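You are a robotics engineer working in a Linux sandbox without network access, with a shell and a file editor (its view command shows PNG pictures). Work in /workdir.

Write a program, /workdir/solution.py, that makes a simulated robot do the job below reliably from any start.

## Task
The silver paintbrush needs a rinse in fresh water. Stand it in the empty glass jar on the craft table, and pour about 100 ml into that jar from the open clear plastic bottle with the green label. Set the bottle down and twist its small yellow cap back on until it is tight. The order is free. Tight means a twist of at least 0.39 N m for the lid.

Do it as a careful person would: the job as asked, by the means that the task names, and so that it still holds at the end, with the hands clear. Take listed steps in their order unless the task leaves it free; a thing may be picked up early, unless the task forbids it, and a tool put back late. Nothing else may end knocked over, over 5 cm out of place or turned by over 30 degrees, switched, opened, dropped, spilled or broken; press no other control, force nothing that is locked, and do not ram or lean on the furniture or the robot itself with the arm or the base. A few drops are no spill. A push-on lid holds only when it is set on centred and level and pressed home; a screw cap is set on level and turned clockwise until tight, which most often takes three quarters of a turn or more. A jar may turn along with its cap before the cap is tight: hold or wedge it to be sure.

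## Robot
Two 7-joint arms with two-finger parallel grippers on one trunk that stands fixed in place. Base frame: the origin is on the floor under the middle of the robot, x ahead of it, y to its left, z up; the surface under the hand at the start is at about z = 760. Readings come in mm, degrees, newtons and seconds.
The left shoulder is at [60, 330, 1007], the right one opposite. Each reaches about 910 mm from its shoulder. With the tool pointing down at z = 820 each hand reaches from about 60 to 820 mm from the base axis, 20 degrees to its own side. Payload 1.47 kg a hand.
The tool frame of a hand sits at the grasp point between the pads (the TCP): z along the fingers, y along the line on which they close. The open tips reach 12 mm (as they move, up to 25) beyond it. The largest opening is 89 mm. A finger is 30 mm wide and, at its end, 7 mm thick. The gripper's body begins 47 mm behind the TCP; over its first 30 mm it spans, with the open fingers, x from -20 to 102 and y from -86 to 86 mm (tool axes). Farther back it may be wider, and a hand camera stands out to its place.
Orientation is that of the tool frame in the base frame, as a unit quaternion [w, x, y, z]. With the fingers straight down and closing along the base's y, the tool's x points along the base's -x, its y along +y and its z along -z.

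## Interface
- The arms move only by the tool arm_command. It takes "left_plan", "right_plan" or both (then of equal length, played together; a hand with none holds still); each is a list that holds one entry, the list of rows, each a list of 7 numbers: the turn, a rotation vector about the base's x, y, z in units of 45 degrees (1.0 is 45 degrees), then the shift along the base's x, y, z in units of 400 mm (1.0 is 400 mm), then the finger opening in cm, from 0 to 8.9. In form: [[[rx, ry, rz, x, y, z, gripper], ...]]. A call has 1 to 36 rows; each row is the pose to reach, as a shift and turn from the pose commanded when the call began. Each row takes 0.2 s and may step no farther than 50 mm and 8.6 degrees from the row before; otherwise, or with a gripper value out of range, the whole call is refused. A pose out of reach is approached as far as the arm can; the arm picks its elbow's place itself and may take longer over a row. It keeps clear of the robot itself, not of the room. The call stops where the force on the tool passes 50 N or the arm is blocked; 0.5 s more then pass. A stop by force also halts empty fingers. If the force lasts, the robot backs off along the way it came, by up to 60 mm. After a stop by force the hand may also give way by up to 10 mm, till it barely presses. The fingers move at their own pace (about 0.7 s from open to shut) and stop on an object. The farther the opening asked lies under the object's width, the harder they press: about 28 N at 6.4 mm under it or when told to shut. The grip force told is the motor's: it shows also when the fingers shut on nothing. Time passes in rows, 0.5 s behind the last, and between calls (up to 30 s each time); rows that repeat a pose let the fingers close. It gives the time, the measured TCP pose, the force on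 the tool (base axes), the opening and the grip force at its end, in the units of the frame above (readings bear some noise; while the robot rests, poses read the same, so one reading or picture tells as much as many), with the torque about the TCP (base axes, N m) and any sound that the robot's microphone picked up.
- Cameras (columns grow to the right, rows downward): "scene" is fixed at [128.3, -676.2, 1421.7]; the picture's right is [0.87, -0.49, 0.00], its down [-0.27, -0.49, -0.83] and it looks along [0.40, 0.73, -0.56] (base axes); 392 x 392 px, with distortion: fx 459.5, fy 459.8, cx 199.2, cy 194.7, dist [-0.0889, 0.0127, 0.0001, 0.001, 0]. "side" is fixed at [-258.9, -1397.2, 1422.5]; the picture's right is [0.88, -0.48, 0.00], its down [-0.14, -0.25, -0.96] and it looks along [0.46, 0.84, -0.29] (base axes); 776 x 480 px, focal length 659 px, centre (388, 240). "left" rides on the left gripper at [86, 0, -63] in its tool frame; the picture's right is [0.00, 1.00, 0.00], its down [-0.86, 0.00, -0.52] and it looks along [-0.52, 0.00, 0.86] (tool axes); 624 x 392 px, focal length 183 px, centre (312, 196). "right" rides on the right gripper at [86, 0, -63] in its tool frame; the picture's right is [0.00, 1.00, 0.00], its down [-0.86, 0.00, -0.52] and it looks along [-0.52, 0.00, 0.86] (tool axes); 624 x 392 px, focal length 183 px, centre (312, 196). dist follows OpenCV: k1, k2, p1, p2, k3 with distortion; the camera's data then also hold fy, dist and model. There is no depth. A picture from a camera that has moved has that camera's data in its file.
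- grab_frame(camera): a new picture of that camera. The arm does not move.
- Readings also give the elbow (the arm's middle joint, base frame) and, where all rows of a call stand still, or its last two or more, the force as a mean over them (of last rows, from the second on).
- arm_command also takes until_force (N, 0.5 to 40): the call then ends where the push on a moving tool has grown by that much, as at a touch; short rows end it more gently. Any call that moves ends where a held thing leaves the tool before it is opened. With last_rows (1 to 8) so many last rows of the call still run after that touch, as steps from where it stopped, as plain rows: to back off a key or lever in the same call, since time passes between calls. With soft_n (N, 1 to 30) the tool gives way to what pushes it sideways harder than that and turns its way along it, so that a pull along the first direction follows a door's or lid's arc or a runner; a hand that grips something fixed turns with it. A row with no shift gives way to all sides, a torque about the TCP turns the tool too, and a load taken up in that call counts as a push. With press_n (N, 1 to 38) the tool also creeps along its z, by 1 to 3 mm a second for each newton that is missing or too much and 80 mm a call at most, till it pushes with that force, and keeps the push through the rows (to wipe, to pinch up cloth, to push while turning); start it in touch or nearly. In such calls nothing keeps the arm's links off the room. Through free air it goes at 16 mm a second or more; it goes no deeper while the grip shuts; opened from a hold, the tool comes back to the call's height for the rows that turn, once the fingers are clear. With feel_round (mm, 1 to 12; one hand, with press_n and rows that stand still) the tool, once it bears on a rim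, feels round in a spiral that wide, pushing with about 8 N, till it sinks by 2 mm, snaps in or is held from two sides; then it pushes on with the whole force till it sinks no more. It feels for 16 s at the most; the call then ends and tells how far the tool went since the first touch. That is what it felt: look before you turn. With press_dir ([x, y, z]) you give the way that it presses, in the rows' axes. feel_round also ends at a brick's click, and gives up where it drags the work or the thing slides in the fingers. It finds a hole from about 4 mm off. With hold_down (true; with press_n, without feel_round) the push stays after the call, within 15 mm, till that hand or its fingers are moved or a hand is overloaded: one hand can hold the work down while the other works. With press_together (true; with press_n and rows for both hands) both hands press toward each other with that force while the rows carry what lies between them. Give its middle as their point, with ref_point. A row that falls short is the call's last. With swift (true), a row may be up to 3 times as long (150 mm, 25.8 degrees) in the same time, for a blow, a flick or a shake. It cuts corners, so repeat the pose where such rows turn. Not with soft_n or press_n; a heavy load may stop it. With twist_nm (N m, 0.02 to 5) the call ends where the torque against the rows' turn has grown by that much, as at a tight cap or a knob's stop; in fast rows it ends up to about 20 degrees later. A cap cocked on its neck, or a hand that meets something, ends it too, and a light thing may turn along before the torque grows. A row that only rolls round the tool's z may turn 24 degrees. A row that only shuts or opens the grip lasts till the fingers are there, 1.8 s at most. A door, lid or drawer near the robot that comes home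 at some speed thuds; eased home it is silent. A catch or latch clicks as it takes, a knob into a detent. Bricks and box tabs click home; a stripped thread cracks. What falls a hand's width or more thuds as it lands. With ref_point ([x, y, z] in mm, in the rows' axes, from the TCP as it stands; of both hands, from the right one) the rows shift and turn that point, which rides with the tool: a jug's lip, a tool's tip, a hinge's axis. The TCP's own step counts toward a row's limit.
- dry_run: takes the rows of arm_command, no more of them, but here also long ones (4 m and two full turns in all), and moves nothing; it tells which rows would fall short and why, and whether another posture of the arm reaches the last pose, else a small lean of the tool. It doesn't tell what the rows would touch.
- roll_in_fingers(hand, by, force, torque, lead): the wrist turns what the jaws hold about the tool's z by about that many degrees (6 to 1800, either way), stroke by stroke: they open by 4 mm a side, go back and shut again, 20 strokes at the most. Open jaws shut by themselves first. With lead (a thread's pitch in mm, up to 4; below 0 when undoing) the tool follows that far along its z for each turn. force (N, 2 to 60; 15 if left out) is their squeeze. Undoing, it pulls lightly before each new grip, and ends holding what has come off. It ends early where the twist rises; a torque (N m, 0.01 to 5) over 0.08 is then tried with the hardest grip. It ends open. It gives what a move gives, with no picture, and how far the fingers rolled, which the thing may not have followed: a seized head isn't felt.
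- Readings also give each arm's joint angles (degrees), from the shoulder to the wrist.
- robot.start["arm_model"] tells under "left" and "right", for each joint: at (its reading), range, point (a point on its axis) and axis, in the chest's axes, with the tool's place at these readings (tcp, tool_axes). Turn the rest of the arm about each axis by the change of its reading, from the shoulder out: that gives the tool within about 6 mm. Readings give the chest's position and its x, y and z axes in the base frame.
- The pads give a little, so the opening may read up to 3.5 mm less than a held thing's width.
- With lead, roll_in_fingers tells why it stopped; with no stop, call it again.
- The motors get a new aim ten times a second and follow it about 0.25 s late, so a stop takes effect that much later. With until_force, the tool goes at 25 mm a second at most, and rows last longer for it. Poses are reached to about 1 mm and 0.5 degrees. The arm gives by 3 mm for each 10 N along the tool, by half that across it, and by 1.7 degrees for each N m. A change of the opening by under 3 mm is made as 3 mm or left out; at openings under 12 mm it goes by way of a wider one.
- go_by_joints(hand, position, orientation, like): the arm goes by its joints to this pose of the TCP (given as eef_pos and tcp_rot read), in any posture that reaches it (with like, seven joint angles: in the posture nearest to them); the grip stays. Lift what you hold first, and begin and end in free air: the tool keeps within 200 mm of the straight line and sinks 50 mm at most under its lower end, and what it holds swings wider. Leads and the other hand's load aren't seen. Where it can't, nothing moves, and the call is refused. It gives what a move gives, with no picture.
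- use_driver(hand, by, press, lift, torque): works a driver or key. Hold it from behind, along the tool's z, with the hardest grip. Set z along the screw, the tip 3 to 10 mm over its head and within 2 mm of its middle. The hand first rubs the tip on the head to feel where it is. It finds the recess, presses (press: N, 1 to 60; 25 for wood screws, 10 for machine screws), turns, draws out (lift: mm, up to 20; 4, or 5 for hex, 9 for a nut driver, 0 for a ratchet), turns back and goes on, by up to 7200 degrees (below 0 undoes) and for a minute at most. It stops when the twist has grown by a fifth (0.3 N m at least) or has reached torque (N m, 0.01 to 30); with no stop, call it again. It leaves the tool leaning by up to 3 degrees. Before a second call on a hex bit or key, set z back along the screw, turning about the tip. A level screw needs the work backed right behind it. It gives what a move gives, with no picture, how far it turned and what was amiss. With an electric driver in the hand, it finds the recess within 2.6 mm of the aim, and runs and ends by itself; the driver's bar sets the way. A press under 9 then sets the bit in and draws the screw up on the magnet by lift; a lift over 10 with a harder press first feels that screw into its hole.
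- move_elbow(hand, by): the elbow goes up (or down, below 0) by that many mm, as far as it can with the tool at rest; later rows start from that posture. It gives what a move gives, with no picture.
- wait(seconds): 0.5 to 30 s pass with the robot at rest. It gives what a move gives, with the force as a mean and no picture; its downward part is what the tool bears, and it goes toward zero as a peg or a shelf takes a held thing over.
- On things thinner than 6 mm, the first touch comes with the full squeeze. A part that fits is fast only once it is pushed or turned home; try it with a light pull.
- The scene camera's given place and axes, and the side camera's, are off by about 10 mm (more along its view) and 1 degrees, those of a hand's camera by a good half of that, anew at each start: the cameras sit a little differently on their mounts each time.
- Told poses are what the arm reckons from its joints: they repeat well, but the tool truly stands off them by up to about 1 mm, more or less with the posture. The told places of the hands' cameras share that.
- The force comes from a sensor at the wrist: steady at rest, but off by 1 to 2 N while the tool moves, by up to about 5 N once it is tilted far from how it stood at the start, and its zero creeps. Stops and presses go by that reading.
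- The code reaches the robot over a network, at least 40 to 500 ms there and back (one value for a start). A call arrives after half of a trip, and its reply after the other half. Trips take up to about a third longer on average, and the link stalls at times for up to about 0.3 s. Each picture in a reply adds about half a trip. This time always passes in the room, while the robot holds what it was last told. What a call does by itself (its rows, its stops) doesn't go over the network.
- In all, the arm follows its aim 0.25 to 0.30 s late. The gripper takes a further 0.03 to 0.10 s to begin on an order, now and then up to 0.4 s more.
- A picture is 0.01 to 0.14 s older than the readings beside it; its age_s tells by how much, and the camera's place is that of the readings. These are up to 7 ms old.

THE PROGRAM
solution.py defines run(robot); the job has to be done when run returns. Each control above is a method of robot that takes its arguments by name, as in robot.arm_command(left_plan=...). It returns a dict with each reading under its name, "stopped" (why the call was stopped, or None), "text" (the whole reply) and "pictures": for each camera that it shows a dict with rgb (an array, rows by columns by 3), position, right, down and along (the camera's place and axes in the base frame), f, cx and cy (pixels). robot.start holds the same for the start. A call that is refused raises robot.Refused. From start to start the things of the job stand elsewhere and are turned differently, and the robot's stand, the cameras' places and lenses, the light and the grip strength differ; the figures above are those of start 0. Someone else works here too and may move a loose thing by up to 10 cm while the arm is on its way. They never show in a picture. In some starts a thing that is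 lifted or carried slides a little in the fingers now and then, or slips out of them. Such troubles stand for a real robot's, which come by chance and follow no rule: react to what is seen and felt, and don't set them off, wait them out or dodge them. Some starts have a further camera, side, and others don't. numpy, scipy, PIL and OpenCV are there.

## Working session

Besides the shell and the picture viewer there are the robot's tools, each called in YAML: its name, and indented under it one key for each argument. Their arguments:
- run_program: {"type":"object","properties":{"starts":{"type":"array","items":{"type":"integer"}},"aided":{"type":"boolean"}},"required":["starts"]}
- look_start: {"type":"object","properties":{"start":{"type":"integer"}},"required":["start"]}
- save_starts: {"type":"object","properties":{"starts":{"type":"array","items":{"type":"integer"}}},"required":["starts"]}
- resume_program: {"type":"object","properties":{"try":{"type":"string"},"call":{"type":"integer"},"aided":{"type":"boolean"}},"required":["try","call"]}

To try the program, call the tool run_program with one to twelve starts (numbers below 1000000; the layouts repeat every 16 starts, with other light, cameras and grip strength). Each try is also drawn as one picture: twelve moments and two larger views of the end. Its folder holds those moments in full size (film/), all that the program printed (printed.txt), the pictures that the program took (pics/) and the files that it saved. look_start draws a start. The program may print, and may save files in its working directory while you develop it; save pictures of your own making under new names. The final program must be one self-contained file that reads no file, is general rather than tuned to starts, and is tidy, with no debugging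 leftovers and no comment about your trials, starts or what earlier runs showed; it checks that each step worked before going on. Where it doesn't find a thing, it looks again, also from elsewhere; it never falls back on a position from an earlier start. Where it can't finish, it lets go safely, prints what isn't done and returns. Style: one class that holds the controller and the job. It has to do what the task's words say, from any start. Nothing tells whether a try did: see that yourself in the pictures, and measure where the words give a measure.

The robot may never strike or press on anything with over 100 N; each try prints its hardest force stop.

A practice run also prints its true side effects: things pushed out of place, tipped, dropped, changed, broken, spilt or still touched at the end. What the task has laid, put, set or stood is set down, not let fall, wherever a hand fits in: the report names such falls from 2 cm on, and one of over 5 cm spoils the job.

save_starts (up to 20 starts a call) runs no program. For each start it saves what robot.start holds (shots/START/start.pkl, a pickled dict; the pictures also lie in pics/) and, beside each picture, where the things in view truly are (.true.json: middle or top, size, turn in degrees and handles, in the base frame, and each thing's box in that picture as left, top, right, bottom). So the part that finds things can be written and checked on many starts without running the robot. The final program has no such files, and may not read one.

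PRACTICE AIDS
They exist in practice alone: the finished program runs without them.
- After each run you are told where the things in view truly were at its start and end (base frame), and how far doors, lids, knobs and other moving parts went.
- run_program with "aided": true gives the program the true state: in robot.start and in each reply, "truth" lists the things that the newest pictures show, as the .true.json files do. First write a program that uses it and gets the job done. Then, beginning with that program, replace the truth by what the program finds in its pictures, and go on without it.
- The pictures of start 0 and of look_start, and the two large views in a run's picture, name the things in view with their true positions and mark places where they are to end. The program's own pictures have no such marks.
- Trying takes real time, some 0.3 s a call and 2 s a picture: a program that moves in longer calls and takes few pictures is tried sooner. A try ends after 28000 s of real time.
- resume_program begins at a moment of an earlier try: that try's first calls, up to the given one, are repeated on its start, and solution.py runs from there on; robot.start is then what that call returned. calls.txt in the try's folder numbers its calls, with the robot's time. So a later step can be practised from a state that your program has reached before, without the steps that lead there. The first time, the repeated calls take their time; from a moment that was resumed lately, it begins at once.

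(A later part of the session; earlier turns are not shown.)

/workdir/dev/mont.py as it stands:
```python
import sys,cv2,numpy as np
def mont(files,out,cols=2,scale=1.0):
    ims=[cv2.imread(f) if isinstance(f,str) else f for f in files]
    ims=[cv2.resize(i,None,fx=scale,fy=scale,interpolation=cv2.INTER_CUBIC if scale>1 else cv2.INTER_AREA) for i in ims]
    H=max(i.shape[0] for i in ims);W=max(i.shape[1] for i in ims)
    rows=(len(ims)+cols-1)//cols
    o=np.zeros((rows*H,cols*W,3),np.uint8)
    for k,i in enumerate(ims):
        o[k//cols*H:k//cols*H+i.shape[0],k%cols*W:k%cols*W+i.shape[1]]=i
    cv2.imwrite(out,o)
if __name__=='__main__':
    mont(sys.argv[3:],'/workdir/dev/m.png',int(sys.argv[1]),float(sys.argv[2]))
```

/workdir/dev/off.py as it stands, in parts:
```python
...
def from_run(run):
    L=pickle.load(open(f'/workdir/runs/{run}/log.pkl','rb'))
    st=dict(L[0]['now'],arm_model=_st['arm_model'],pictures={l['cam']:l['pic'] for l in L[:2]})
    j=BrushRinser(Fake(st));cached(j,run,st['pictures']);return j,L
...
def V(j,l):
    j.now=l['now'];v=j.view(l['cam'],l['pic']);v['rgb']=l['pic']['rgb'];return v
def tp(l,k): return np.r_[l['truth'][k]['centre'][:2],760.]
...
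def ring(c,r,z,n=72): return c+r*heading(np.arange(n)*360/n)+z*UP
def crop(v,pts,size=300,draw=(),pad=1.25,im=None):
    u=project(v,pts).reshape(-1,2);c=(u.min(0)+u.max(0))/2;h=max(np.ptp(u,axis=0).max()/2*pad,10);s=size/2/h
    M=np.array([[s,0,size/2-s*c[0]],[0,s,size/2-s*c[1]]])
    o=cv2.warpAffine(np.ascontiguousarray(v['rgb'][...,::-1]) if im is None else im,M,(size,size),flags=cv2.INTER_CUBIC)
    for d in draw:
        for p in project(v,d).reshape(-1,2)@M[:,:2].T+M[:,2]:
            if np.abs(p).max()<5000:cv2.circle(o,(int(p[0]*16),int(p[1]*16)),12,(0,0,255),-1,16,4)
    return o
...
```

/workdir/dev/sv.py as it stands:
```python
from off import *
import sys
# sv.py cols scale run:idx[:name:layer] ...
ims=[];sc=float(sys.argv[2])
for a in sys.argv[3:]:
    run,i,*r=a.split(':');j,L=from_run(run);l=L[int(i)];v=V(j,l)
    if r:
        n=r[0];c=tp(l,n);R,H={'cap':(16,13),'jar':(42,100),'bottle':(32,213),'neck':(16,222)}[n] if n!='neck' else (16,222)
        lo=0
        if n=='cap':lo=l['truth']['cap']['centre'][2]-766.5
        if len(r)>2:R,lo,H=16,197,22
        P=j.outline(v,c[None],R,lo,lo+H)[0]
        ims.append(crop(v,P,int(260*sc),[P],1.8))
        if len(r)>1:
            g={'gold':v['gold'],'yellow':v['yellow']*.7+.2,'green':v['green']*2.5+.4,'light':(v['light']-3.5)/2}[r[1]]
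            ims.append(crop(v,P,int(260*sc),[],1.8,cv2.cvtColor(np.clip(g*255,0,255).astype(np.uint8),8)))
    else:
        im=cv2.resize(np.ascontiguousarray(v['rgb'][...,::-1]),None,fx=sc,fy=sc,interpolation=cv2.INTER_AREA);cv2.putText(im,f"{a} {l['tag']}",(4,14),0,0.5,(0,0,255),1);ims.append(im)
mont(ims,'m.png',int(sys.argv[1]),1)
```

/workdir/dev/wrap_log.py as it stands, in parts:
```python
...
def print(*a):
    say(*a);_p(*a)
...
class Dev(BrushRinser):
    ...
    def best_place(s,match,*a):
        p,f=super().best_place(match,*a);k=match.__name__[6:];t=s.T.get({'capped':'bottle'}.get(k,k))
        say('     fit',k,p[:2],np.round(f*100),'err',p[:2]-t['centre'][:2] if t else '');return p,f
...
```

```bash
cd /workdir/runs; cat 015_start5/out.txt | cut -c1-200
```

```text
      T brush [626.0, -52.0, 777.0] yaw 90.0 tilt 10
      T bottle [231.0, 78.0, 866.0] yaw -74.0 tilt 0
      T jar [357.0, -420.0, 810.0] yaw -53.0 tilt 0
      T cap [350.0, 70.0, 766.0] yaw -90.0 tilt 0
     fit jar [ 355.6 -421.6] [91. 84.] err [-1.4 -1.6]
     fit bottle [233.2  77.4] [63. 79.] err [ 2.2 -0.6]
     fit cap [349.2  69.2] [46. 61.] err [-0.8 -0.8]
1 arm r 3.0 [332.5, -206.7, 1122.1] F [0.1, 0.0, -0.1] w 88.9  
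2 arm r 4.0 [332.4, -206.7, 1122.1] F [-0.2, -0.3, -0.1] w 88.9  
3 go_ r 5.8 [309.7, -420.7, 1149.8] F [-0.8, 0.1, -0.6] w 88.9  
5 arm r 7.1 [310.0, -420.2, 1149.9] F [-0.9, 0.5, -0.5] w 88.9  
6 arm l 8.1 [384.9, 74.0, 1158.0] F [-0.3, 0.0, 0.0] w 88.9  
7 arm l 9.1 [384.8, 74.0, 1158.0] F [-0.1, -0.1, -0.1] w 88.9  
8 go_ l 11.2 [309.5, 420.3, 1149.6] F [-0.1, -0.1, 0.0] w 88.9  
10 arm l 12.5 [309.7, 419.9, 1150.2] F [-0.1, -0.2, 0.1] w 88.9  
== STEP pour 12.5
11 go_ r 16.1 [289.8, 20.6, 1091.5] F [-4.7, 0.8, -2.7] w 88.9  
   LOOK 2 right confirm<take
     fit bottle [230.8  77.6] [111.] err [-0.2 -0.4]
14 arm r 17.9 [289.8, 20.4, 1092.3] F [-4.6, 0.7, -2.9] w 88.9  
15 arm r 19.7 [270.3, 37.2, 956.8] F [-4.6, 1.2, -2.6] w 88.9  
   LOOK 3 right confirm<take
     fit bottle [229.4  79.2] [126.] err [-1.6  1.2]
17 arm r 26.5 [225.9, 83.1, 842.5] F [-4.5, 0.5, -2.7] w 88.9  
18 arm r 28.8 [226.1, 83.1, 842.6] F [-4.4, 0.2, 0.0] w 60.4  
19 arm r 31.0 [225.8, 82.2, 981.5] F [-4.4, 1.0, -6.7] w 60.4  
      T bottle [230.0, 77.0, 1006.0] yaw -74.0 tilt 0
   LOOK 4 right bottle_has_slid<bring
21 arm r 37.8 [338.3, -486.6, 982.1] F [-3.2, -0.4, -4.0] w 60.4  
      T bottle [337.0, -493.0, 1006.0] yaw -134.0 tilt 0
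   LOOK 5 right bottle_has_slid<bring
23 go_ l 45.0 [380.1, -331.2, 1049.9] F [-0.5, 0.2, 0.1] w 88.9  
   LOOK 6 left confirm<watch_jar
     fit jar [ 358.3 -420.3] [82.] err [ 1.3 -0.3]
26 arm l 48.2 [380.3, -330.9, 829.0] F [0.2, -0.5, -0.1] w 88.9  
   LOOK 7 left confirm<watch_jar
     fit jar [ 356.1 -422.5] [75.] err [-0.9 -2.5]
28 arm r 49.6 [339.1, -488.0, 981.5] F [-3.1, -0.4, -3.7] w 60.4  
29 arm r 51.0 [335.4, -498.8, 953.5] F [-2.4, 0.0, -4.2] w 60.4  
      T bottle [335.0, -500.0, 978.0] yaw -134.0 tilt 12
30 arm r 52.5 [332.6, -509.0, 901.5] F [-1.7, 0.0, -3.6] w 60.4  
      T bottle [334.0, -505.0, 926.0] yaw -136.0 tilt 25
31 arm r 53.9 [330.6, -515.5, 896.2] F [-1.4, 0.2, -3.6] w 60.4  
      T bottle [333.0, -507.0, 919.0] yaw -140.0 tilt 37
32 arm r 55.3 [330.5, -518.4, 891.6] F [-1.1, 0.8, -3.3] w 60.4  
      T bottle [334.0, -506.0, 913.0] yaw -143.0 tilt 45
33 arm r 56.5 [325.8, -533.7, 883.4] F [-0.4, 0.5, -3.7] w 60.4  
      T bottle [330.0, -518.0, 902.0] yaw -149.0 tilt 56
   LOOK 8 right bottle_has_slid<bring
   LOOK 9 left confirm<dose
     fit jar [ 356.2 -422.9] [67.] err [-0.8 -2.9]
36 arm r 59.6 [325.2, -537.9, 880.2] F [-0.5, 0.4, -3.8] w 60.4  
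      T bottle [329.0, -521.0, 898.0] yaw -152.0 tilt 59
   LOOK 10 left gauge<dose
     fit jar [ 355.7 -423. ] [68.] err [-1.3 -3. ]
     water 0.0
38 arm r 62.3 [324.2, -541.4, 877.8] F [-0.5, 0.6, -3.9] w 60.4  
      T bottle [329.0, -524.0, 895.0] yaw -155.0 tilt 62
   LOOK 11 left gauge<dose
     fit jar [ 356.5 -422.6] [74.] err [-0.5 -2.6]
     water 0.0
40 arm r 65.0 [323.5, -544.0, 874.1] F [-0.2, 0.1, -3.7] w 60.4  
      T bottle [328.0, -526.0, 890.0] yaw -157.0 tilt 65
   LOOK 12 left gauge<dose
     fit jar [ 356.1 -422.6] [76.] err [-0.9 -2.6]
     water 0.0
42 arm r 67.7 [323.0, -546.9, 870.8] F [-0.3, 0.2, -4.0] w 60.4  
      T bottle [328.0, -528.0, 886.0] yaw -161.0 tilt 68
   LOOK 13 left gauge<dose
     fit jar [ 356.1 -423. ] [76.] err [-0.9 -3. ]
     water 0.0
44 arm r 70.4 [322.5, -548.9, 866.9] F [-0.3, 0.5, -3.9] w 60.4  
      T bottle [328.0, -529.0, 881.0] yaw -164.0 tilt 71
   LOOK 14 left gauge<dose
     fit jar [ 356.1 -422.6] [75.] err [-0.9 -2.6]
     water 0.0
46 arm r 73.1 [321.7, -550.7, 867.9] F [-0.2, 0.5, -4.3] w 60.4  
      T bottle [327.0, -530.0, 881.0] yaw -168.0 tilt 74
   LOOK 15 left gauge<dose
     fit jar [ 356.5 -422.6] [75.] err [-0.5 -2.6]
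     water 0.0
48 arm r 75.8 [321.4, -551.8, 869.8] F [-0.1, 0.3, -4.0] w 60.4  
      T bottle [327.0, -531.0, 882.0] yaw -171.0 tilt 76
   LOOK 16 left gauge<dose
     fit jar [ 356.1 -422.6] [75.] err [-0.9 -2.6]
     water 0.0
50 arm r 78.5 [321.0, -552.4, 871.8] F [-0.3, 0.4, -4.1] w 60.4  
   LOOK 17 left gauge<dose
     fit jar [ 356.5 -423.4] [73.] err [-0.5 -3.4]
     water 0.0
52 arm r 81.2 [320.8, -553.2, 872.6] F [-0.4, 0.3, -4.2] w 60.4  
   LOOK 18 left gauge<dose
     fit jar [ 356.1 -422.6] [75.] err [-0.9 -2.6]
     water 0.0
54 arm r 83.8 [320.5, -553.8, 874.1] F [-0.2, 0.5, -4.1] w 60.4  
      T bottle [326.0, -532.0, 885.0] yaw -177.0 tilt 80
   LOOK 19 left gauge<dose
     fit jar [ 356.5 -422.2] [72.] err [-0.5 -2.2]
     water 0.0
56 arm r 86.5 [320.4, -554.5, 876.5] F [-0.2, 0.5, -4.0] w 60.4  
   LOOK 20 left gauge<dose
     fit jar [ 356.5 -422.6] [74.] err [-0.5 -2.6]
     water 26.2
58 arm r 88.1 [320.3, -554.5, 876.5] F [-0.4, 0.3, -3.9] w 60.4  
   LOOK 21 left gauge<dose
     fit jar [ 356.1 -422.1] [74.] err [-0.9 -2.1]
     water 31.2
60 arm r 89.8 [320.3, -554.5, 876.5] F [-0.2, 0.3, -3.5] w 60.4  
   LOOK 22 left gauge<dose
     fit jar [ 356.5 -423. ] [74.] err [-0.5 -3. ]
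     water 36.2
62 arm r 91.5 [320.5, -554.1, 877.7] F [-0.2, 0.6, -3.5] w 60.4  
   LOOK 23 left gauge<dose
     fit jar [ 355.7 -422.2] [72.] err [-1.3 -2.2]
     water 42.5
64 arm r 93.2 [320.8, -554.5, 878.8] F [-0.1, 0.4, -3.8] w 60.4  
   LOOK 24 left gauge<dose
     fit jar [ 356.5 -422.6] [72.] err [-0.5 -2.6]
     water 56.2
66 arm r 94.8 [320.8, -554.5, 878.8] F [-0.3, 0.2, -3.3] w 60.4  
   LOOK 25 left gauge<dose
     fit jar [ 356.5 -422.2] [73.] err [-0.5 -2.2]
     water 60.0
68 arm r 96.5 [320.8, -554.5, 878.8] F [-0.2, 0.2, -3.6] w 60.4  
   LOOK 26 left gauge<dose
     fit jar [ 356.5 -422.6] [74.] err [-0.5 -2.6]
     water 67.5
70 arm r 98.2 [320.2, -554.7, 879.9] F [0.1, 0.5, -3.6] w 60.4  
   LOOK 27 left gauge<dose
     fit jar [ 356.5 -422.6] [72.] err [-0.5 -2.6]
     water 70.0
72 arm r 99.8 [320.3, -554.6, 881.1] F [0.2, 0.4, -3.5] w 60.4  
   LOOK 28 left gauge<dose
     fit jar [ 356.5 -422.6] [74.] err [-0.5 -2.6]
     water 83.8
74 arm r 101.5 [320.3, -554.6, 881.1] F [0.0, 0.4, -3.6] w 60.4  
   LOOK 29 left gauge<dose
     fit jar [ 356.5 -423.4] [71.] err [-0.5 -3.4]
     water 96.2
76 arm r 105.4 [322.0, -551.0, 868.5] F [-0.2, 0.4, -3.0] w 60.4  
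      T bottle [327.0, -531.0, 881.0] yaw -169.0 tilt 74
   LOOK 30 left gauge<dose
     fit jar [ 356.5 -422.6] [72.] err [-0.5 -2.6]
     water 101.2
78 arm r 107.7 [326.3, -535.0, 883.0] F [-1.1, -0.3, -2.9] w 60.4  
      T bottle [330.0, -519.0, 902.0] yaw -150.0 tilt 56
79 arm l 108.8 [380.1, -330.4, 828.3] F [0.0, 0.2, 0.0] w 88.9  
80 arm l 112.0 [379.9, -330.2, 1050.3] F [0.0, 0.4, 0.0] w 88.9  
81 go_ l 115.5 [309.9, 420.2, 1150.1] F [0.0, 0.5, 0.6] w 88.9  
83 arm l 116.7 [310.2, 419.9, 1150.2] F [0.0, 0.2, 0.2] w 88.9  
84 arm r 124.8 [240.0, 11.6, 981.2] F [-4.9, 1.1, -5.3] w 60.4  
      T bottle [244.0, 6.0, 1005.0] yaw -81.0 tilt 0
85 arm r 126.2 [225.8, 83.2, 981.2] F [-4.3, 0.4, -5.3] w 60.4  
      T bottle [231.0, 79.0, 1005.0] yaw -74.0 tilt 0
86 arm r 134.5 [226.0, 82.8, 842.5] F [-4.2, 1.0, -2.7] w 60.4 stopped in row 36 (right hand): the force on the tool changed by as much as was asked; the 
      T bottle [231.0, 78.0, 867.0] yaw -74.0 tilt 0
87 arm r 135.8 [226.0, 82.8, 842.5] F [-4.3, 1.3, -2.3] w 60.4 stopped in row 2 (right hand): the force on the tool changed by as much as was asked; the  
88 arm r 137.2 [226.0, 82.8, 842.4] F [-4.6, 1.1, -2.5] w 88.9  
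89 arm r 140.8 [289.8, 20.7, 1092.1] F [-5.2, 1.1, -2.4] w 88.9  
90 go_ r 143.1 [309.7, -420.0, 1150.0] F [-1.0, 0.5, 0.0] w 88.9  
92 arm r 144.4 [309.9, -420.0, 1150.0] F [-1.0, 0.8, -0.1] w 88.9  
== STEP close_bottle 144.4
93 go_ r 150.3 [348.9, 69.4, 1050.6] F [0.0, 0.8, -0.1] w 88.9  
   LOOK 31 right confirm<take
     fit cap [349.  71.] [47.] err [-1.  1.]
96 arm r 152.5 [349.2, 69.1, 1049.5] F [0.2, 0.3, -0.3] w 50.2  
97 arm r 154.7 [349.5, 70.4, 832.0] F [-0.2, 0.3, -0.4] w 50.2  
   LOOK 32 right confirm<take
     fit cap [350.4  70. ] [44.] err [0.4 0. ]
     open side False
99 arm r 158.0 [350.5, 69.7, 786.9] F [0.0, 0.9, -0.4] w 50.2  
100 arm r 159.2 [350.3, 69.6, 786.6] F [-0.4, 0.5, -0.1] w 31.2  
101 arm r 160.3 [350.1, 69.8, 807.0] F [0.1, 0.4, 0.0] w 31.2  
      T cap [350.0, 70.0, 787.0] yaw -90.0 tilt 0
102 arm r 162.3 [348.7, 69.2, 1039.3] F [-0.5, 0.4, -0.3] w 31.2  
      T cap [349.0, 70.0, 1019.0] yaw -90.0 tilt 0
103 arm r 163.8 [229.1, 79.4, 1039.7] F [-0.4, 0.7, -0.4] w 31.2  
      T cap [229.0, 80.0, 1019.0] yaw -90.0 tilt 0
104 go_ l 166.4 [314.4, 163.8, 1091.8] F [0.2, 0.3, 0.0] w 88.9  
   LOOK 33 right confirm<take
     fit bottle [229.6  78.2] [111.] err [-1.4  0.2]
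107 arm l 168.4 [314.4, 163.9, 1091.8] F [0.0, 0.2, 0.1] w 88.9  
108 arm l 170.4 [285.6, 134.4, 886.5] F [-0.3, 0.4, 0.0] w 88.9  
   LOOK 34 right confirm<take
     fit bottle [229.6  78.2] [112.] err [-1.4  0.2]
110 arm l 175.7 [226.4, 74.4, 842.5] F [0.3, 0.4, -0.3] w 88.9  
111 arm l 177.7 [226.2, 74.3, 842.8] F [0.5, 0.9, 3.5] w 60.4  
   LOOK 35 right confirm<seat_cap
     fit bottle [229.   78.6] [66.] err [-1.   0.6]
113 arm r 179.9 [229.4, 79.1, 1007.9] F [-0.5, 0.5, -0.2] w 31.2  
      T cap [229.0, 79.0, 988.0] yaw -90.0 tilt 0
114 arm r 180.9 [226.2, 82.5, 1007.8] F [0.0, 0.9, -0.3] w 31.2  
      T cap [226.0, 83.0, 988.0] yaw -90.0 tilt 0
115 arm r 183.4 [226.5, 83.1, 999.6] F [0.0, 0.8, 0.4] w 31.2 stopped in row 9 (right hand): the force on the tool changed by as much as was asked; the  
      T cap [226.0, 83.0, 979.0] yaw -90.0 tilt 0
116 arm r 184.5 [226.5, 82.6, 1008.0] F [-0.3, 0.8, 0.1] w 31.2  
      T cap [226.0, 83.0, 988.0] yaw -90.0 tilt 0
117 arm r 185.5 [229.3, 77.9, 1007.7] F [-0.2, 0.1, -0.2] w 31.2  
      T cap [229.0, 78.0, 988.0] yaw -90.0 tilt 0
118 arm r 189.0 [229.0, 78.4, 993.1] F [0.2, -0.2, 0.7] w 31.2 stopped in row 13 (right hand): the force on the tool changed by as much as was asked; the 
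      T cap [229.0, 79.0, 973.0] yaw -90.0 tilt 0
119 arm r 190.2 [229.3, 78.6, 993.2] F [-0.1, 0.4, 0.2] w 50.5  
120 arm r 192.5 [229.3, 78.9, 1099.8] F [-0.1, 0.5, -0.1] w 50.5  
121 go_ r 194.7 [228.9, 79.0, 1099.9] F [-0.4, 0.4, -0.5] w 50.5  
   LOOK 36 right confirm<tighten
     fit capped [227.9  77.9] [69.] err [-1.1 -0.1]
124 arm r 196.5 [228.9, 79.0, 1099.9] F [-0.1, 0.6, -0.2] w 50.5  
125 arm r 197.9 [228.2, 77.9, 1038.0] F [-0.3, 0.6, -0.3] w 50.5  
   LOOK 37 right confirm<tighten
     fit capped [228.9  78.5] [68.] err [-0.1  0.5]
127 arm r 201.3 [229.3, 78.2, 993.6] F [-0.2, 0.9, 0.0] w 50.5  
128 rol r 227.6 [229.5, 78.7, 990.8] F [-0.1, 0.8, -0.2] w 47.5 the twist at the wrist rose to the torque asked for ['fingers rolled: 243.0', 'strokes: 4']
      T cap [229.0, 78.0, 970.0] yaw 0.0 tilt 0
129 arm r 229.2 [229.5, 78.7, 990.8] F [-0.3, 0.5, -0.2] w 50.5  
130 arm r 231.3 [229.1, 78.1, 1090.8] F [-0.2, 0.6, -0.5] w 50.5  
131 go_ r 234.5 [309.9, -420.4, 1150.2] F [-0.7, 0.8, -0.3] w 50.5  
133 arm r 236.2 [310.3, -420.1, 1150.1] F [-0.8, 1.0, -0.5] w 88.5  
134 arm l 237.7 [225.8, 74.4, 842.3] F [0.0, 0.3, 0.0] w 88.9  
135 arm l 241.7 [313.8, 164.2, 1093.2] F [-0.1, 0.0, -0.2] w 88.9  
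136 go_ l 243.9 [309.9, 420.4, 1150.1] F [-0.1, 0.2, 0.0] w 88.9  
138 arm l 245.3 [310.1, 419.8, 1150.3] F [0.0, 0.3, 0.0] w 88.9  
== STEP stand_brush 245.3
139 go_ l 247.9 [469.9, 100.0, 1070.0] F [-0.3, 0.0, 0.1] w 88.9  
   LOOK 38 left find<stand_brush
142 go_ l 250.9 [310.0, 420.6, 1149.6] F [-0.1, -0.1, 0.1] w 88.9  
     fit brush [ 632.  -154.2  762. ] [ 3.  99.6  8.7] [89.8]
144 go_ r 266.4 [451.8, -154.6, 1069.8] F [0.1, 0.4, -0.6] w 88.5  
   LOOK 39 right confirm<take
     fit brush [ 628.  -137.6  762. ] [ 5.2 99.5  8.7] [93.]
     fit brush [ 630.5 -149.   762. ] [-2.2 98.3 18.2] [90.  81.8]
147 arm r 269.9 [451.8, -155.3, 1070.0] F [-0.2, 0.7, -0.2] w 30.4  
148 arm r 272.3 [629.3, -94.8, 917.8] F [0.0, 0.3, -0.6] w 30.4  
149 arm r 273.6 [629.0, -94.8, 858.0] F [0.1, 0.7, 0.3] w 30.4  
   LOOK 40 right confirm<take
     fit brush [ 626.1 -158.1  762. ] [ 0.5 99.6  8.7] [88.3]
     fit brush [ 628.3 -158.6  762. ] [-0.5 98.3 18.2] [29.7 97.2 66.3]
151 arm r 279.4 [627.7, -104.8, 788.2] F [0.4, 0.6, 0.0] w 30.4  
152 arm r 280.9 [627.6, -104.7, 788.3] F [0.0, 1.1, -0.2] w 8.7  
      T brush [627.0, -52.0, 777.0] yaw 91.0 tilt 8
153 arm r 282.3 [628.7, -95.1, 858.0] F [0.0, 0.3, 0.1] w 8.7  
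      T brush [627.0, -42.0, 847.0] yaw 92.0 tilt 8
154 arm r 283.5 [628.6, -95.0, 917.4] F [0.2, 0.7, -0.5] w 8.7  
      T brush [627.0, -42.0, 906.0] yaw 92.0 tilt 8
155 arm r 285.9 [451.4, -155.9, 1070.4] F [0.3, 1.1, -0.2] w 8.7  
      T brush [452.0, -103.0, 1059.0] yaw 89.0 tilt 8
156 arm r 289.5 [351.0, -450.3, 1155.8] F [-0.6, -0.2, -1.6] w 8.7  
      T brush [350.0, -453.0, 1102.0] yaw 81.0 tilt 73
157 go_ l 296.7 [312.7, -107.9, 1049.4] F [0.3, 0.2, -0.1] w 88.9  
   LOOK 41 left confirm<watch_jar
     fit jar [ 359.7 -424.8] [73.] err [ 2.7 -4.8]
160 arm l 299.1 [312.4, -108.2, 950.0] F [0.0, 0.1, 0.0] w 88.9  
   LOOK 42 left confirm<watch_jar
     fit jar [ 358.6 -424.7] [68.] err [ 1.6 -4.7]
162 arm r 301.6 [353.3, -452.0, 1031.4] F [-0.8, -0.4, -1.0] w 8.7  
      T brush [353.0, -454.0, 977.0] yaw 80.0 tilt 73
   LOOK 43 left confirm<stand_brush
     fit jar [ 358.7 -425.5] [67.] err [ 1.7 -5.5]
164 arm r 303.1 [354.1, -453.3, 1031.1] F [-0.6, -0.3, -1.2] w 8.7  
      T brush [353.0, -456.0, 977.0] yaw 80.0 tilt 73
165 arm r 310.5 [351.5, -464.1, 913.4] F [-0.1, 0.0, -1.0] w 8.7 stopped in row 33 (right hand): the force on the tool changed by as much as was asked; the 
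      T brush [354.0, -453.0, 861.0] yaw 80.0 tilt 57
      T jar [357.0, -424.0, 810.0] yaw -52.0 tilt 0
166 arm r 311.7 [351.8, -463.9, 913.5] F [-0.2, 0.2, -0.8] w 30.0  
      T brush [352.0, -447.0, 851.0] yaw 78.0 tilt 55
167 arm r 315.1 [361.2, -411.9, 1120.2] F [-0.2, -0.3, -0.8] w 30.0  
168 go_ r 317.6 [310.2, -420.0, 1149.9] F [-0.7, 0.9, -0.4] w 30.0  
170 arm r 319.3 [310.2, -420.0, 1149.9] F [-0.8, 1.1, -0.3] w 88.9  
   LOOK 44 left confirm<stand_brush
     fit jar [ 357.9 -427.7] [65.] err [ 0.9 -3.7]
172 arm l 320.8 [312.6, -108.1, 950.4] F [-0.1, 0.1, -0.3] w 88.9  
173 arm l 322.7 [312.2, -107.8, 1050.0] F [0.0, 0.1, -0.1] w 88.9  
174 go_ l 325.8 [310.0, 420.5, 1149.3] F [0.2, 0.1, 0.2] w 88.9  
176 arm l 327.0 [310.2, 420.3, 1149.4] F [0.0, 0.0, 0.1] w 88.9  
poured 101 t 327.0 calls 176 looks 45
```

View /workdir/runs/015_start0/film.png

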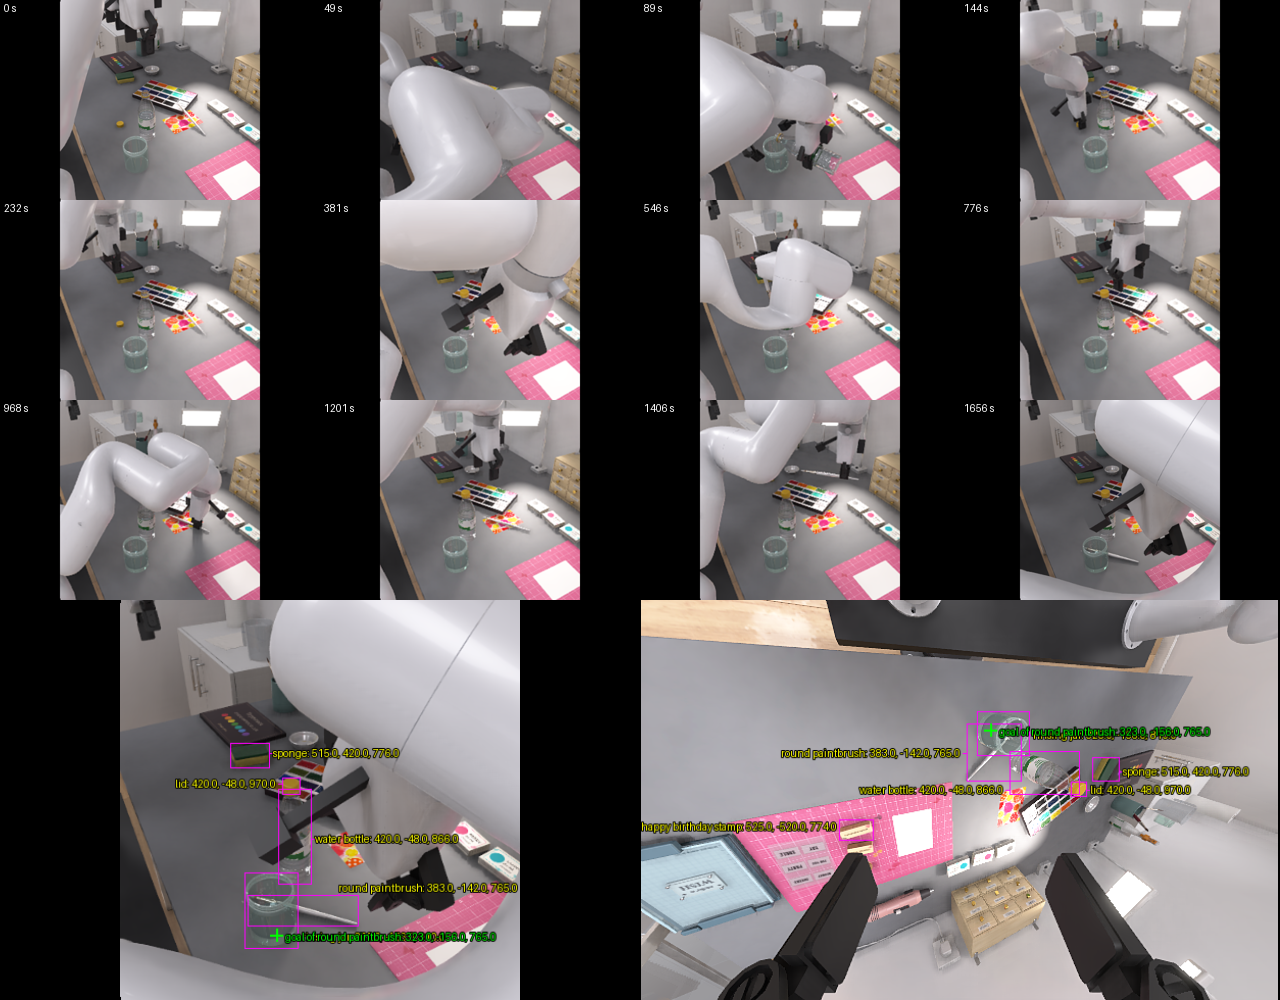

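```bash
cd /workdir/runs; grep -n '^!\|== STEP' 015_start0/out.txt | cut -c1-140 | head -16; n=$(grep -n '== STEP close' 015_start0/out.txt | head -1 | cut -d: -f1); sed -n "$n,+175p" 015_start0/out.txt | cut -c1-170 | grep -v "arm . .*w \(88\|50\)\.[0-9]  $"
```

```text
16:== STEP pour 11.6
181:== STEP close_bottle 130.3
201:! close_bottle 113 153.0 the bottle has moved ['take', 'confirm']
215:== STEP close_bottle 175.3
239:! close_bottle 143 201.3 the bottle has moved ['take', 'confirm']
254:== STEP close_bottle 225.4
274:! close_bottle 170 247.8 the bottle is not where it was ['take', 'confirm']
289:== STEP close_bottle 269.5
354:== STEP stand_brush 379.0
389:! stand_brush 261 448.8 the left hand was stopped: stopped in row 7 (left hand): the force on the tool passed its limit at 75 N (the rea
408:== STEP stand_brush 482.9
440:! stand_brush 297 540.6 the left hand was stopped: stopped in row 7 (left hand): the force on the tool passed its limit at 56 N (the rea
458:== STEP stand_brush 575.1
490:! stand_brush 333 631.1 the left hand was stopped: stopped in row 7 (left hand): the force on the tool passed its limit at 56 N (the rea
508:== STEP stand_brush 669.1
539:! stand_brush 369 724.8 the left hand was stopped: stopped in row 5 (left hand): the force on the tool passed its limit at 61 N (the rea
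== STEP close_bottle 130.3
100 go_ r 136.4 [350.4, 67.9, 1050.6] F [-0.1, 0.0, 0.3] w 88.8  
   LOOK 35 right confirm<take
     fit cap [349.   69.8] [50.] err [-1.  -0.2]
   LOOK 36 right confirm<take
     fit cap [348.4  70. ] [47.] err [-1.6  0. ]
     open side False
107 arm r 145.4 [348.3, 70.1, 786.7] F [-0.4, 0.2, 0.1] w 31.6  
108 arm r 146.4 [348.5, 69.9, 806.7] F [-0.3, -0.5, -0.1] w 31.6  
      T cap [350.0, 70.0, 787.0] yaw -90.0 tilt 0
109 arm r 148.3 [350.3, 68.7, 1039.1] F [0.0, 0.2, -0.6] w 31.6  
      T cap [351.0, 69.0, 1019.0] yaw -90.0 tilt 0
110 arm r 149.6 [419.5, -46.5, 1039.1] F [-0.2, -0.1, 0.2] w 31.6  
      T cap [421.0, -47.0, 1019.0] yaw -90.0 tilt 0
111 go_ l 153.0 [462.5, 113.2, 1092.4] F [-0.4, 0.0, -0.1] w 88.8  
   LOOK 37 right confirm<take
     fit bottle [448.2 -48.2] [59.] err [29.2 -2.2]
! close_bottle 113 153.0 the bottle has moved ['take', 'confirm']
116 go_ l 158.3 [310.2, 419.8, 1149.5] F [-0.2, 0.1, 0.2] w 88.8  
119 arm r 163.3 [348.8, 70.3, 806.8] F [-0.2, -0.2, 0.0] w 31.6  
      T cap [350.0, 70.0, 787.0] yaw -90.0 tilt 0
120 arm r 165.6 [348.8, 70.1, 786.6] F [-0.2, -0.7, 0.9] w 31.6 stopped in row 8 (right hand): the force on the tool changed by as much as was asked; the  
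      T cap [350.0, 70.0, 767.0] yaw -90.0 tilt 0
121 arm r 166.7 [348.9, 70.3, 786.6] F [-0.1, -0.6, 0.7] w 31.6 stopped in row 2 (right hand): the force on the tool changed by as much as was asked; the  
122 arm r 168.0 [348.9, 70.3, 786.6] F [-0.1, -0.4, 0.3] w 49.7  
123 arm r 171.5 [350.0, 68.2, 1050.3] F [-0.3, 0.0, 0.2] w 49.7  
124 go_ r 173.8 [309.8, -420.4, 1149.5] F [0.4, 0.1, -0.1] w 49.7  
== STEP close_bottle 175.3
127 go_ r 181.5 [348.9, 69.7, 1050.0] F [-0.3, -0.2, 0.0] w 88.8  
   LOOK 38 right confirm<take
     fit cap [349.4  70.2] [50.] err [-1.6 -0.8]
130 arm r 184.0 [349.0, 69.7, 1050.1] F [-0.2, -0.2, 0.2] w 49.7  
131 arm r 186.1 [349.7, 69.9, 832.1] F [-0.2, -0.1, 0.2] w 49.7  
   LOOK 39 right confirm<take
     fit cap [349.2  70.8] [47.] err [-1.8 -0.2]
     open side False
133 arm r 189.1 [349.3, 70.5, 787.0] F [-0.2, -0.1, 0.1] w 49.7  
134 arm r 190.4 [349.6, 70.9, 787.2] F [-0.2, -0.1, 2.4] w 31.6  
135 arm r 191.3 [349.3, 70.0, 806.9] F [-0.1, -0.1, 0.0] w 31.6  
      T cap [350.0, 70.0, 786.0] yaw -90.0 tilt 0
136 arm r 193.2 [348.3, 69.8, 1039.4] F [0.1, -0.6, -0.5] w 31.2  
      T cap [349.0, 70.0, 1019.0] yaw -100.0 tilt 0
137 arm r 194.7 [447.7, -48.3, 1039.6] F [-0.3, 0.3, -0.1] w 31.2  
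      T cap [448.0, -49.0, 1019.0] yaw -100.0 tilt 0
138 go_ l 197.9 [490.6, 110.7, 1092.6] F [-0.5, -0.2, 0.0] w 88.8  
   LOOK 40 right confirm<take
     fit bottle [457.2 -50.2] [51.] err [38.2 -4.2]
   LOOK 41 right confirm<take
     fit bottle [417.2 -45.6] [62.] err [-1.8  0.4]
! close_bottle 143 201.3 the bottle has moved ['take', 'confirm']
146 go_ l 208.2 [309.7, 421.0, 1150.1] F [-0.3, 0.5, -0.5] w 88.8  
149 arm r 213.3 [349.4, 70.7, 807.2] F [0.0, 0.0, -0.4] w 31.2  
      T cap [350.0, 71.0, 792.0] yaw -102.0 tilt 1
150 arm r 215.7 [349.2, 70.9, 784.2] F [-0.6, -0.6, -0.1] w 31.2 stopped in row 8 (right hand): the force on the tool changed by as much as was asked; the  
      T cap [350.0, 71.0, 769.0] yaw -102.0 tilt 1
151 arm r 216.8 [349.2, 70.9, 784.2] F [-0.5, -0.3, 0.0] w 31.2 stopped in row 2 (right hand): the force on the tool changed by as much as was asked; the  
      T cap [350.0, 71.0, 766.0] yaw -101.0 tilt 0
154 go_ r 223.9 [310.4, -420.1, 1149.6] F [0.4, 0.0, -0.3] w 50.1  
== STEP close_bottle 225.4
157 go_ r 231.8 [349.3, 70.1, 1050.0] F [0.1, -0.3, -0.3] w 88.8  
   LOOK 42 right confirm<take
     fit cap [349.   71.4] [50.] err [-1.   0.4]
   LOOK 43 right confirm<take
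     fit cap [348.4  71.6] [46.] err [-1.6  0.6]
     open side False
164 arm r 240.9 [348.3, 72.0, 786.5] F [-0.2, -0.3, 0.2] w 31.2  
165 arm r 241.8 [348.4, 71.8, 807.0] F [0.0, -0.1, 0.0] w 31.2  
      T cap [350.0, 72.0, 787.0] yaw -101.0 tilt 0
166 arm r 243.7 [349.0, 70.0, 1039.7] F [0.1, -0.1, -0.1] w 31.2  
      T cap [350.0, 70.0, 1020.0] yaw -101.0 tilt 0
167 arm r 245.0 [417.0, -45.5, 1039.6] F [-0.4, -0.2, 0.0] w 31.2  
      T cap [418.0, -46.0, 1024.0] yaw -102.0 tilt 0
168 go_ l 247.8 [499.3, 97.4, 1092.0] F [-0.4, -0.3, -0.5] w 88.8  
   LOOK 44 right confirm<take
     fit bottle [448.2 -45. ] [37.] err [29.2  1. ]
! close_bottle 170 247.8 the bottle is not where it was ['take', 'confirm']
173 go_ l 252.5 [309.7, 420.6, 1150.7] F [-0.8, -0.4, 0.3] w 88.8  
176 arm r 257.7 [348.8, 71.6, 807.0] F [-0.1, -0.1, 0.0] w 31.2  
      T cap [350.0, 71.0, 791.0] yaw -102.0 tilt 0
177 arm r 260.0 [348.6, 71.7, 784.3] F [-0.2, -0.1, 0.1] w 31.2 stopped in row 8 (right hand): the force on the tool changed by as much as was asked; the  
      T cap [350.0, 72.0, 769.0] yaw -102.0 tilt 0
178 arm r 261.1 [348.5, 71.7, 784.3] F [0.0, -0.4, 0.0] w 31.2 stopped in row 2 (right hand): the force on the tool changed by as much as was asked; the  
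      T cap [350.0, 72.0, 766.0] yaw -101.0 tilt 0
181 go_ r 268.1 [310.2, -420.1, 1149.6] F [0.1, -0.5, 0.0] w 50.4  
== STEP close_bottle 269.5
184 go_ r 272.6 [469.5, -101.1, 1070.9] F [-0.3, -0.1, 0.0] w 88.8  
   LOOK 45 right find<close_bottle
187 go_ r 276.2 [310.2, -419.7, 1150.6] F [0.3, 0.0, 0.2] w 88.8  
     fit bottle [418.4 -45.4] [92.] err [-0.6  0.6]
189 go_ r 285.2 [348.7, 70.6, 1050.4] F [-0.2, -0.1, -0.3] w 88.8  
   LOOK 46 right confirm<take
     fit cap [349.  71.] [50.] err [-1. -1.]
   LOOK 47 right confirm<take
     fit cap [349.2  72. ] [46.] err [-0.8 -0. ]
     open side False
196 arm r 294.4 [348.8, 72.2, 787.1] F [-0.3, 0.0, 0.1] w 31.2  
197 arm r 295.3 [349.0, 72.1, 807.0] F [-0.8, -0.5, -0.3] w 31.2  
      T cap [350.0, 72.0, 786.0] yaw -101.0 tilt 0
198 arm r 297.2 [348.5, 71.6, 1039.7] F [-0.1, -0.1, -0.4] w 31.2  
      T cap [349.0, 71.0, 1023.0] yaw -97.0 tilt 0
199 arm r 298.7 [417.8, -45.3, 1040.3] F [0.3, -0.5, 0.0] w 31.2  
      T cap [419.0, -46.0, 1023.0] yaw -97.0 tilt 0
200 go_ l 302.0 [478.6, 59.2, 1092.2] F [-0.4, -0.2, -0.5] w 88.8  
   LOOK 48 right confirm<take
     fit bottle [418.8 -45.8] [99.] err [-0.2  0.2]
   LOOK 49 right confirm<take
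     fit bottle [417.8 -45.2] [97.] err [-1.2  0.8]
207 arm l 312.4 [415.3, -49.3, 843.3] F [-0.4, 0.3, 2.5] w 58.4  
      T bottle [417.0, -45.0, 866.0] yaw -76.0 tilt 0
   LOOK 50 right confirm<seat_cap
     fit bottle [416.8 -45.2] [52.] err [-0.2 -0.2]
209 arm r 314.2 [417.8, -45.4, 1008.3] F [0.0, 0.0, 0.0] w 31.2  
      T cap [419.0, -46.0, 991.0] yaw -97.0 tilt 0
210 arm r 315.1 [413.5, -41.2, 1008.4] F [0.1, -0.2, 0.0] w 31.2  
      T cap [415.0, -42.0, 991.0] yaw -97.0 tilt 0
211 arm r 318.0 [413.2, -41.7, 996.7] F [-0.1, -0.2, 0.7] w 31.2 stopped in row 11 (right hand): the force on the tool changed by as much as was asked; the 
      T cap [414.0, -42.0, 979.0] yaw -97.0 tilt 0
212 arm r 319.1 [413.0, -41.6, 1007.2] F [0.3, -0.2, -0.1] w 31.2  
      T cap [414.0, -42.0, 990.0] yaw -97.0 tilt 0
213 arm r 320.0 [417.3, -45.1, 1007.4] F [-0.1, -0.3, 0.4] w 31.2  
      T cap [418.0, -46.0, 990.0] yaw -97.0 tilt 0
214 arm r 323.6 [416.8, -45.0, 990.0] F [-0.5, -0.5, 0.7] w 31.2 stopped in row 15 (right hand): the force on the tool changed by as much as was asked; the 
      T cap [418.0, -45.0, 973.0] yaw -97.0 tilt 0
217 go_ r 329.0 [416.5, -45.3, 1100.4] F [0.1, -0.2, 0.3] w 50.4  
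   LOOK 51 right confirm<tighten
     fit capped [416.6 -45.8] [66.] err [-1.4 -0.8]
   LOOK 52 right confirm<tighten
     fit capped [416.8 -45.2] [65.] err [-1.2 -0.2]
224 rol r 361.5 [417.0, -44.6, 991.5] F [0.2, -0.2, 0.3] w 47.6 the twist at the wrist rose to the torque asked for ['fingers rolled: 251.0', 'strokes: 4']
      T cap [418.0, -45.0, 970.0] yaw -2.0 tilt 0
227 go_ r 368.6 [309.7, -420.3, 1150.6] F [0.5, -0.4, 0.5] w 50.8  
232 go_ l 378.0 [309.8, 420.6, 1150.0] F [-0.3, -0.2, -0.3] w 88.8  
== STEP stand_brush 379.0
235 go_ l 381.2 [470.1, 99.6, 1070.3] F [0.0, -1.2, 0.1] w 88.8  
   LOOK 53 left find<stand_brush
```

```bash
cd /workdir/runs; sed -n 354,400p 015_start0/out.txt | cut -c1-170; grep -B4 "^! stand" 015_start0/out.txt | grep "arm l" | cut -c1-90; cd ../dev; python sv.py 2 1 015_start0:37 015_start0:40 015_start0:44 015_start0:48
```

```text
== STEP stand_brush 379.0
235 go_ l 381.2 [470.1, 99.6, 1070.3] F [0.0, -1.2, 0.1] w 88.8  
   LOOK 53 left find<stand_brush
238 go_ l 384.7 [310.0, 419.2, 1150.0] F [-0.5, -0.1, 0.0] w 88.8  
     fit brush [ 631.1 -137.7  762. ] [ 2.4 99.6  8.7] [71.6]
240 go_ r 393.3 [470.1, -99.9, 1069.9] F [0.3, -0.2, 0.3] w 88.8  
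   LOOK 54 right find<stand_brush
243 go_ r 396.1 [310.5, -420.0, 1149.6] F [0.4, -0.5, 0.6] w 88.8  
     fit brush [ 627.9 -156.6  762. ] [ 3.1 99.6  8.7] [94.]
245 go_ r 413.4 [447.7, -156.7, 1070.0] F [0.2, 0.0, 0.5] w 88.8  
   LOOK 55 right confirm<take
     fit brush [ 624.6 -162.3  762. ] [ 4.2 99.5  8.7] [91.7]
     fit brush [ 627.1 -154.9  762. ] [-4.3 97.7 20.8] [89.7 84.5]
248 arm r 416.6 [447.6, -157.0, 1070.2] F [0.3, -0.1, 0.5] w 29.6  
249 arm r 418.9 [625.0, -101.6, 919.2] F [0.0, -0.3, -0.5] w 29.6  
250 arm r 419.9 [624.7, -100.9, 860.6] F [0.2, -0.5, 0.6] w 29.6  
   LOOK 56 right confirm<take
     fit brush [ 624.1 -160.   762. ] [ 1.7 99.6  8.7] [93.]
     fit brush [ 626.9 -149.8  762. ] [-0.3 98.8 15.6] [90.6 75.5 76.9]
252 arm r 426.2 [627.2, -95.5, 787.7] F [0.0, -0.4, 0.3] w 29.6  
253 arm r 427.5 [627.0, -95.6, 787.4] F [-0.1, -0.3, 0.3] w 9.2  
254 arm r 428.8 [624.2, -101.2, 859.4] F [0.4, -0.1, -0.2] w 9.2  
      T brush [623.0, -57.0, 850.0] yaw 93.0 tilt 9
255 arm r 429.9 [624.7, -101.3, 920.2] F [0.2, -0.2, 0.0] w 9.2  
      T brush [623.0, -57.0, 911.0] yaw 93.0 tilt 9
256 arm r 432.0 [447.8, -157.2, 1069.7] F [0.2, -0.4, -0.5] w 9.2  
      T brush [449.0, -113.0, 1059.0] yaw 89.0 tilt 9
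257 arm r 438.5 [321.5, -128.9, 1156.8] F [0.9, -0.4, 0.1] w 9.2  
      T brush [322.0, -128.0, 1111.0] yaw -79.0 tilt 72
258 go_ l 446.4 [451.3, -67.6, 1049.4] F [-0.4, -0.7, 0.2] w 88.8  
   LOOK 57 left confirm<watch_jar
     fit jar [ 324.3 -155.9] [81.] err [0.3 0.1]
261 arm l 448.8 [453.7, -72.6, 946.5] F [-1.4, -0.1, 4.2] w 88.8 stopped in row 7 (left hand): the force on the tool passed its limit at 75 N (the readings ['stops so far
      T bottle [419.0, -47.0, 867.0] yaw -76.0 tilt 1
      T cap [421.0, -49.0, 970.0] yaw -2.0 tilt 1
! stand_brush 261 448.8 the left hand was stopped: stopped in row 7 (left hand): the force on the tool passed its limit at 75 N (the readings are from after the stop); th
262 arm l 449.7 [453.5, -73.2, 947.2] F [-0.9, -0.6, 5.9] w 88.8  ['stops so far: 1, the hardest at 75 N']
263 arm l 451.6 [451.4, -68.9, 1049.1] F [-0.6, 0.0, 0.1] w 88.8  ['stops so far: 1, the hardest at 75 N']
      T bottle [418.0, -45.0, 866.0] yaw -76.0 tilt 0
      T cap [418.0, -45.0, 970.0] yaw -2.0 tilt 0
264 go_ l 454.5 [309.9, 420.4, 1150.0] F [0.2, 0.0, 0.4] w 88.8  ['stops so far: 1, the hardest at 75 N']
266 arm l 455.6 [310.0, 420.3, 1149.9] F [-0.2, -0.4, 0.4] w 88.8  ['stops so far: 1, the hardest at 75 N']
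267 arm r 463.6 [465.7, -151.7, 1054.8] F [0.4, -0.2, 0.1] w 9.2  ['stops so far: 1, the hardest at 75 N']
      T brush [467.0, -108.0, 1045.0] yaw 89.0 tilt 14
268 arm r 466.8 [625.8, -101.0, 860.5] F [-0.2, -0.4, 0.3] w 8.8  ['stops so far: 1, the hardest at 75 N']
      T brush [625.0, -57.0, 851.0] yaw 92.0 tilt 16
269 arm r 471.6 [626.6, -96.0, 786.4] F [0.1, -0.6, 0.7] w 8.8 stopped in row 21 (right hand): the force on the tool changed by as much as was asked; the ['stops so far: 
261 arm l 448.8 [453.7, -72.6, 946.5] F [-1.4, -0.1, 4.2] w 88.8 stopped in row 7 (left ha
297 arm l 540.6 [450.6, -74.8, 946.9] F [0.0, -0.6, 2.8] w 88.8 stopped in row 7 (left han
333 arm l 631.1 [451.1, -75.0, 947.0] F [-0.5, -0.3, 3.1] w 88.8 stopped in row 7 (left ha
369 arm l 724.8 [420.8, -73.5, 943.1] F [0.0, 0.2, 2.7] w 88.8 stopped in row 5 (left hand
404 arm l 805.6 [382.9, -49.0, 950.5] F [-0.4, -0.1, 5.3] w 84.8 stopped in row 5 (left ha
439 arm l 897.5 [426.4, -81.6, 942.3] F [-1.5, 0.6, 3.7] w 88.8 stopped in row 5 (left han
475 arm l 985.0 [386.1, -49.4, 956.6] F [-1.5, 1.8, 2.1] w 77.6 stopped in row 5 (left han
510 arm l 1076.9 [427.7, -81.0, 941.0] F [-1.5, -0.8, 1.7] w 88.8 stopped in row 5 (left h
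546 arm l 1163.0 [426.2, -82.2, 941.3] F [-0.9, 0.0, 3.9] w 88.8 stopped in row 5 (left ha
581 arm l 1250.7 [427.5, -80.2, 940.6] F [-1.1, 0.5, 2.0] w 88.8 stopped in row 5 (left ha
616 arm l 1335.2 [442.9, -65.3, 946.9] F [-0.4, -0.5, 3.3] w 88.8 stopped in row 7 (left h
651 arm l 1418.4 [423.6, -71.6, 940.0] F [-0.5, -0.5, 1.3] w 88.8 stopped in row 5 (left h
709 arm l 1535.8 [442.2, -113.3, 970.1] F [0.9, -1.8, 18.2] w 82.0 stopped in row 5 (left 
744 arm l 1618.5 [391.6, -55.7, 964.1] F [0.5, -1.7, 21.5] w 80.3 stopped in row 5 (left h
```

View /workdir/dev/m.png

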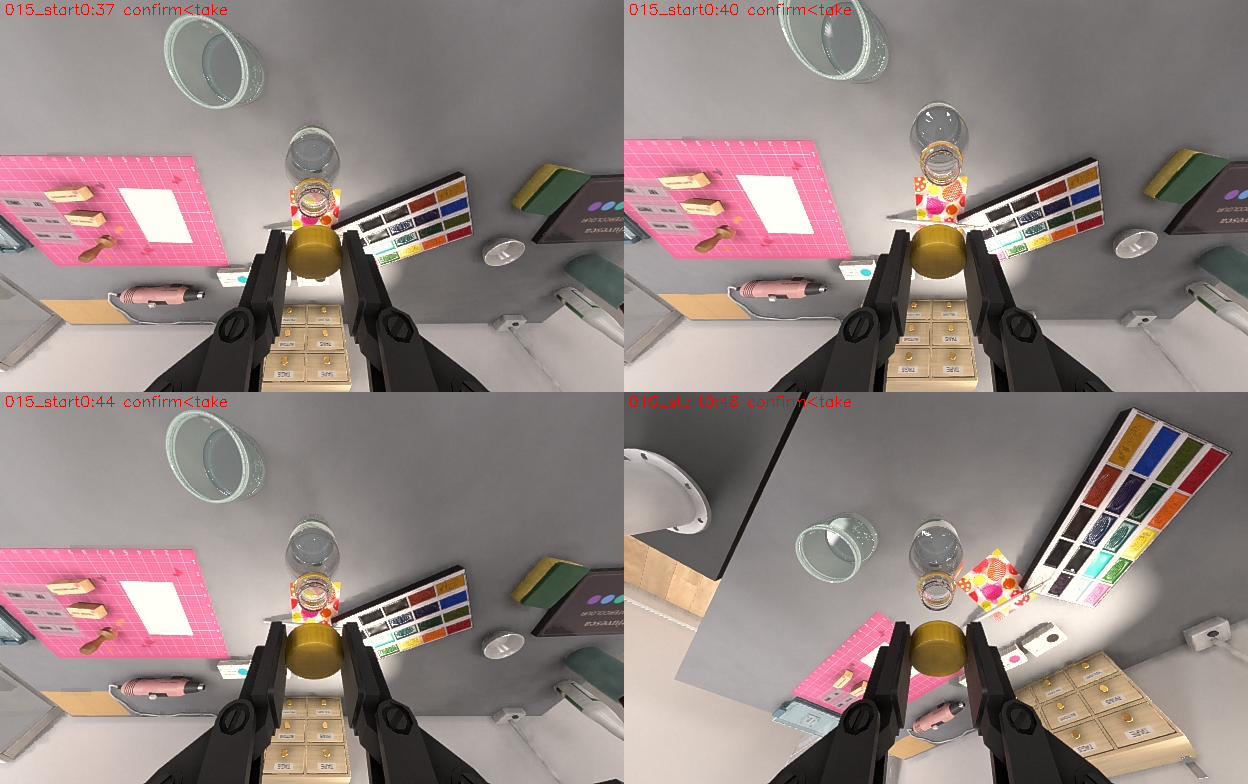

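```bash
cd /workdir/dev; cat > cz.py <<'E'
from off import *
import sys
ims=[]
for a in sys.argv[1:]:
    run,i=a.split(':');j,L=from_run(run);l=L[int(i)];v=V(j,l);c=tp(l,'bottle')
    P=np.r_[ring(c,16,195,24),ring(c,13,213,24)]
    ims.append(crop(v,P,250,[],1.7))
    for g in (v['yellow']*.7+.2,v['gold'],v['green']*1.5+.5,(v['light']-3.5)/2):ims.append(crop(v,P,250,[],1.7,cv2.cvtColor(np.clip(g*255,0,255).astype(np.uint8),8)))
    p,f=j.best_place(j.match_bottle,[v],c,5,3);print(a,p-c,f)
mont(ims,'m.png',5,1)
E
python cz.py 015_start0:37 015_start0:44 015_start0:48 015_start0:50
```

```text
015_start0:37 [-2.  1.  0.] [0.62]
015_start0:44 [-2.   1.2  0. ] [0.43]
015_start0:48 [-0.2  0.2  0. ] [0.99]
015_start0:50 [0. 0. 0.] [0.51]
```

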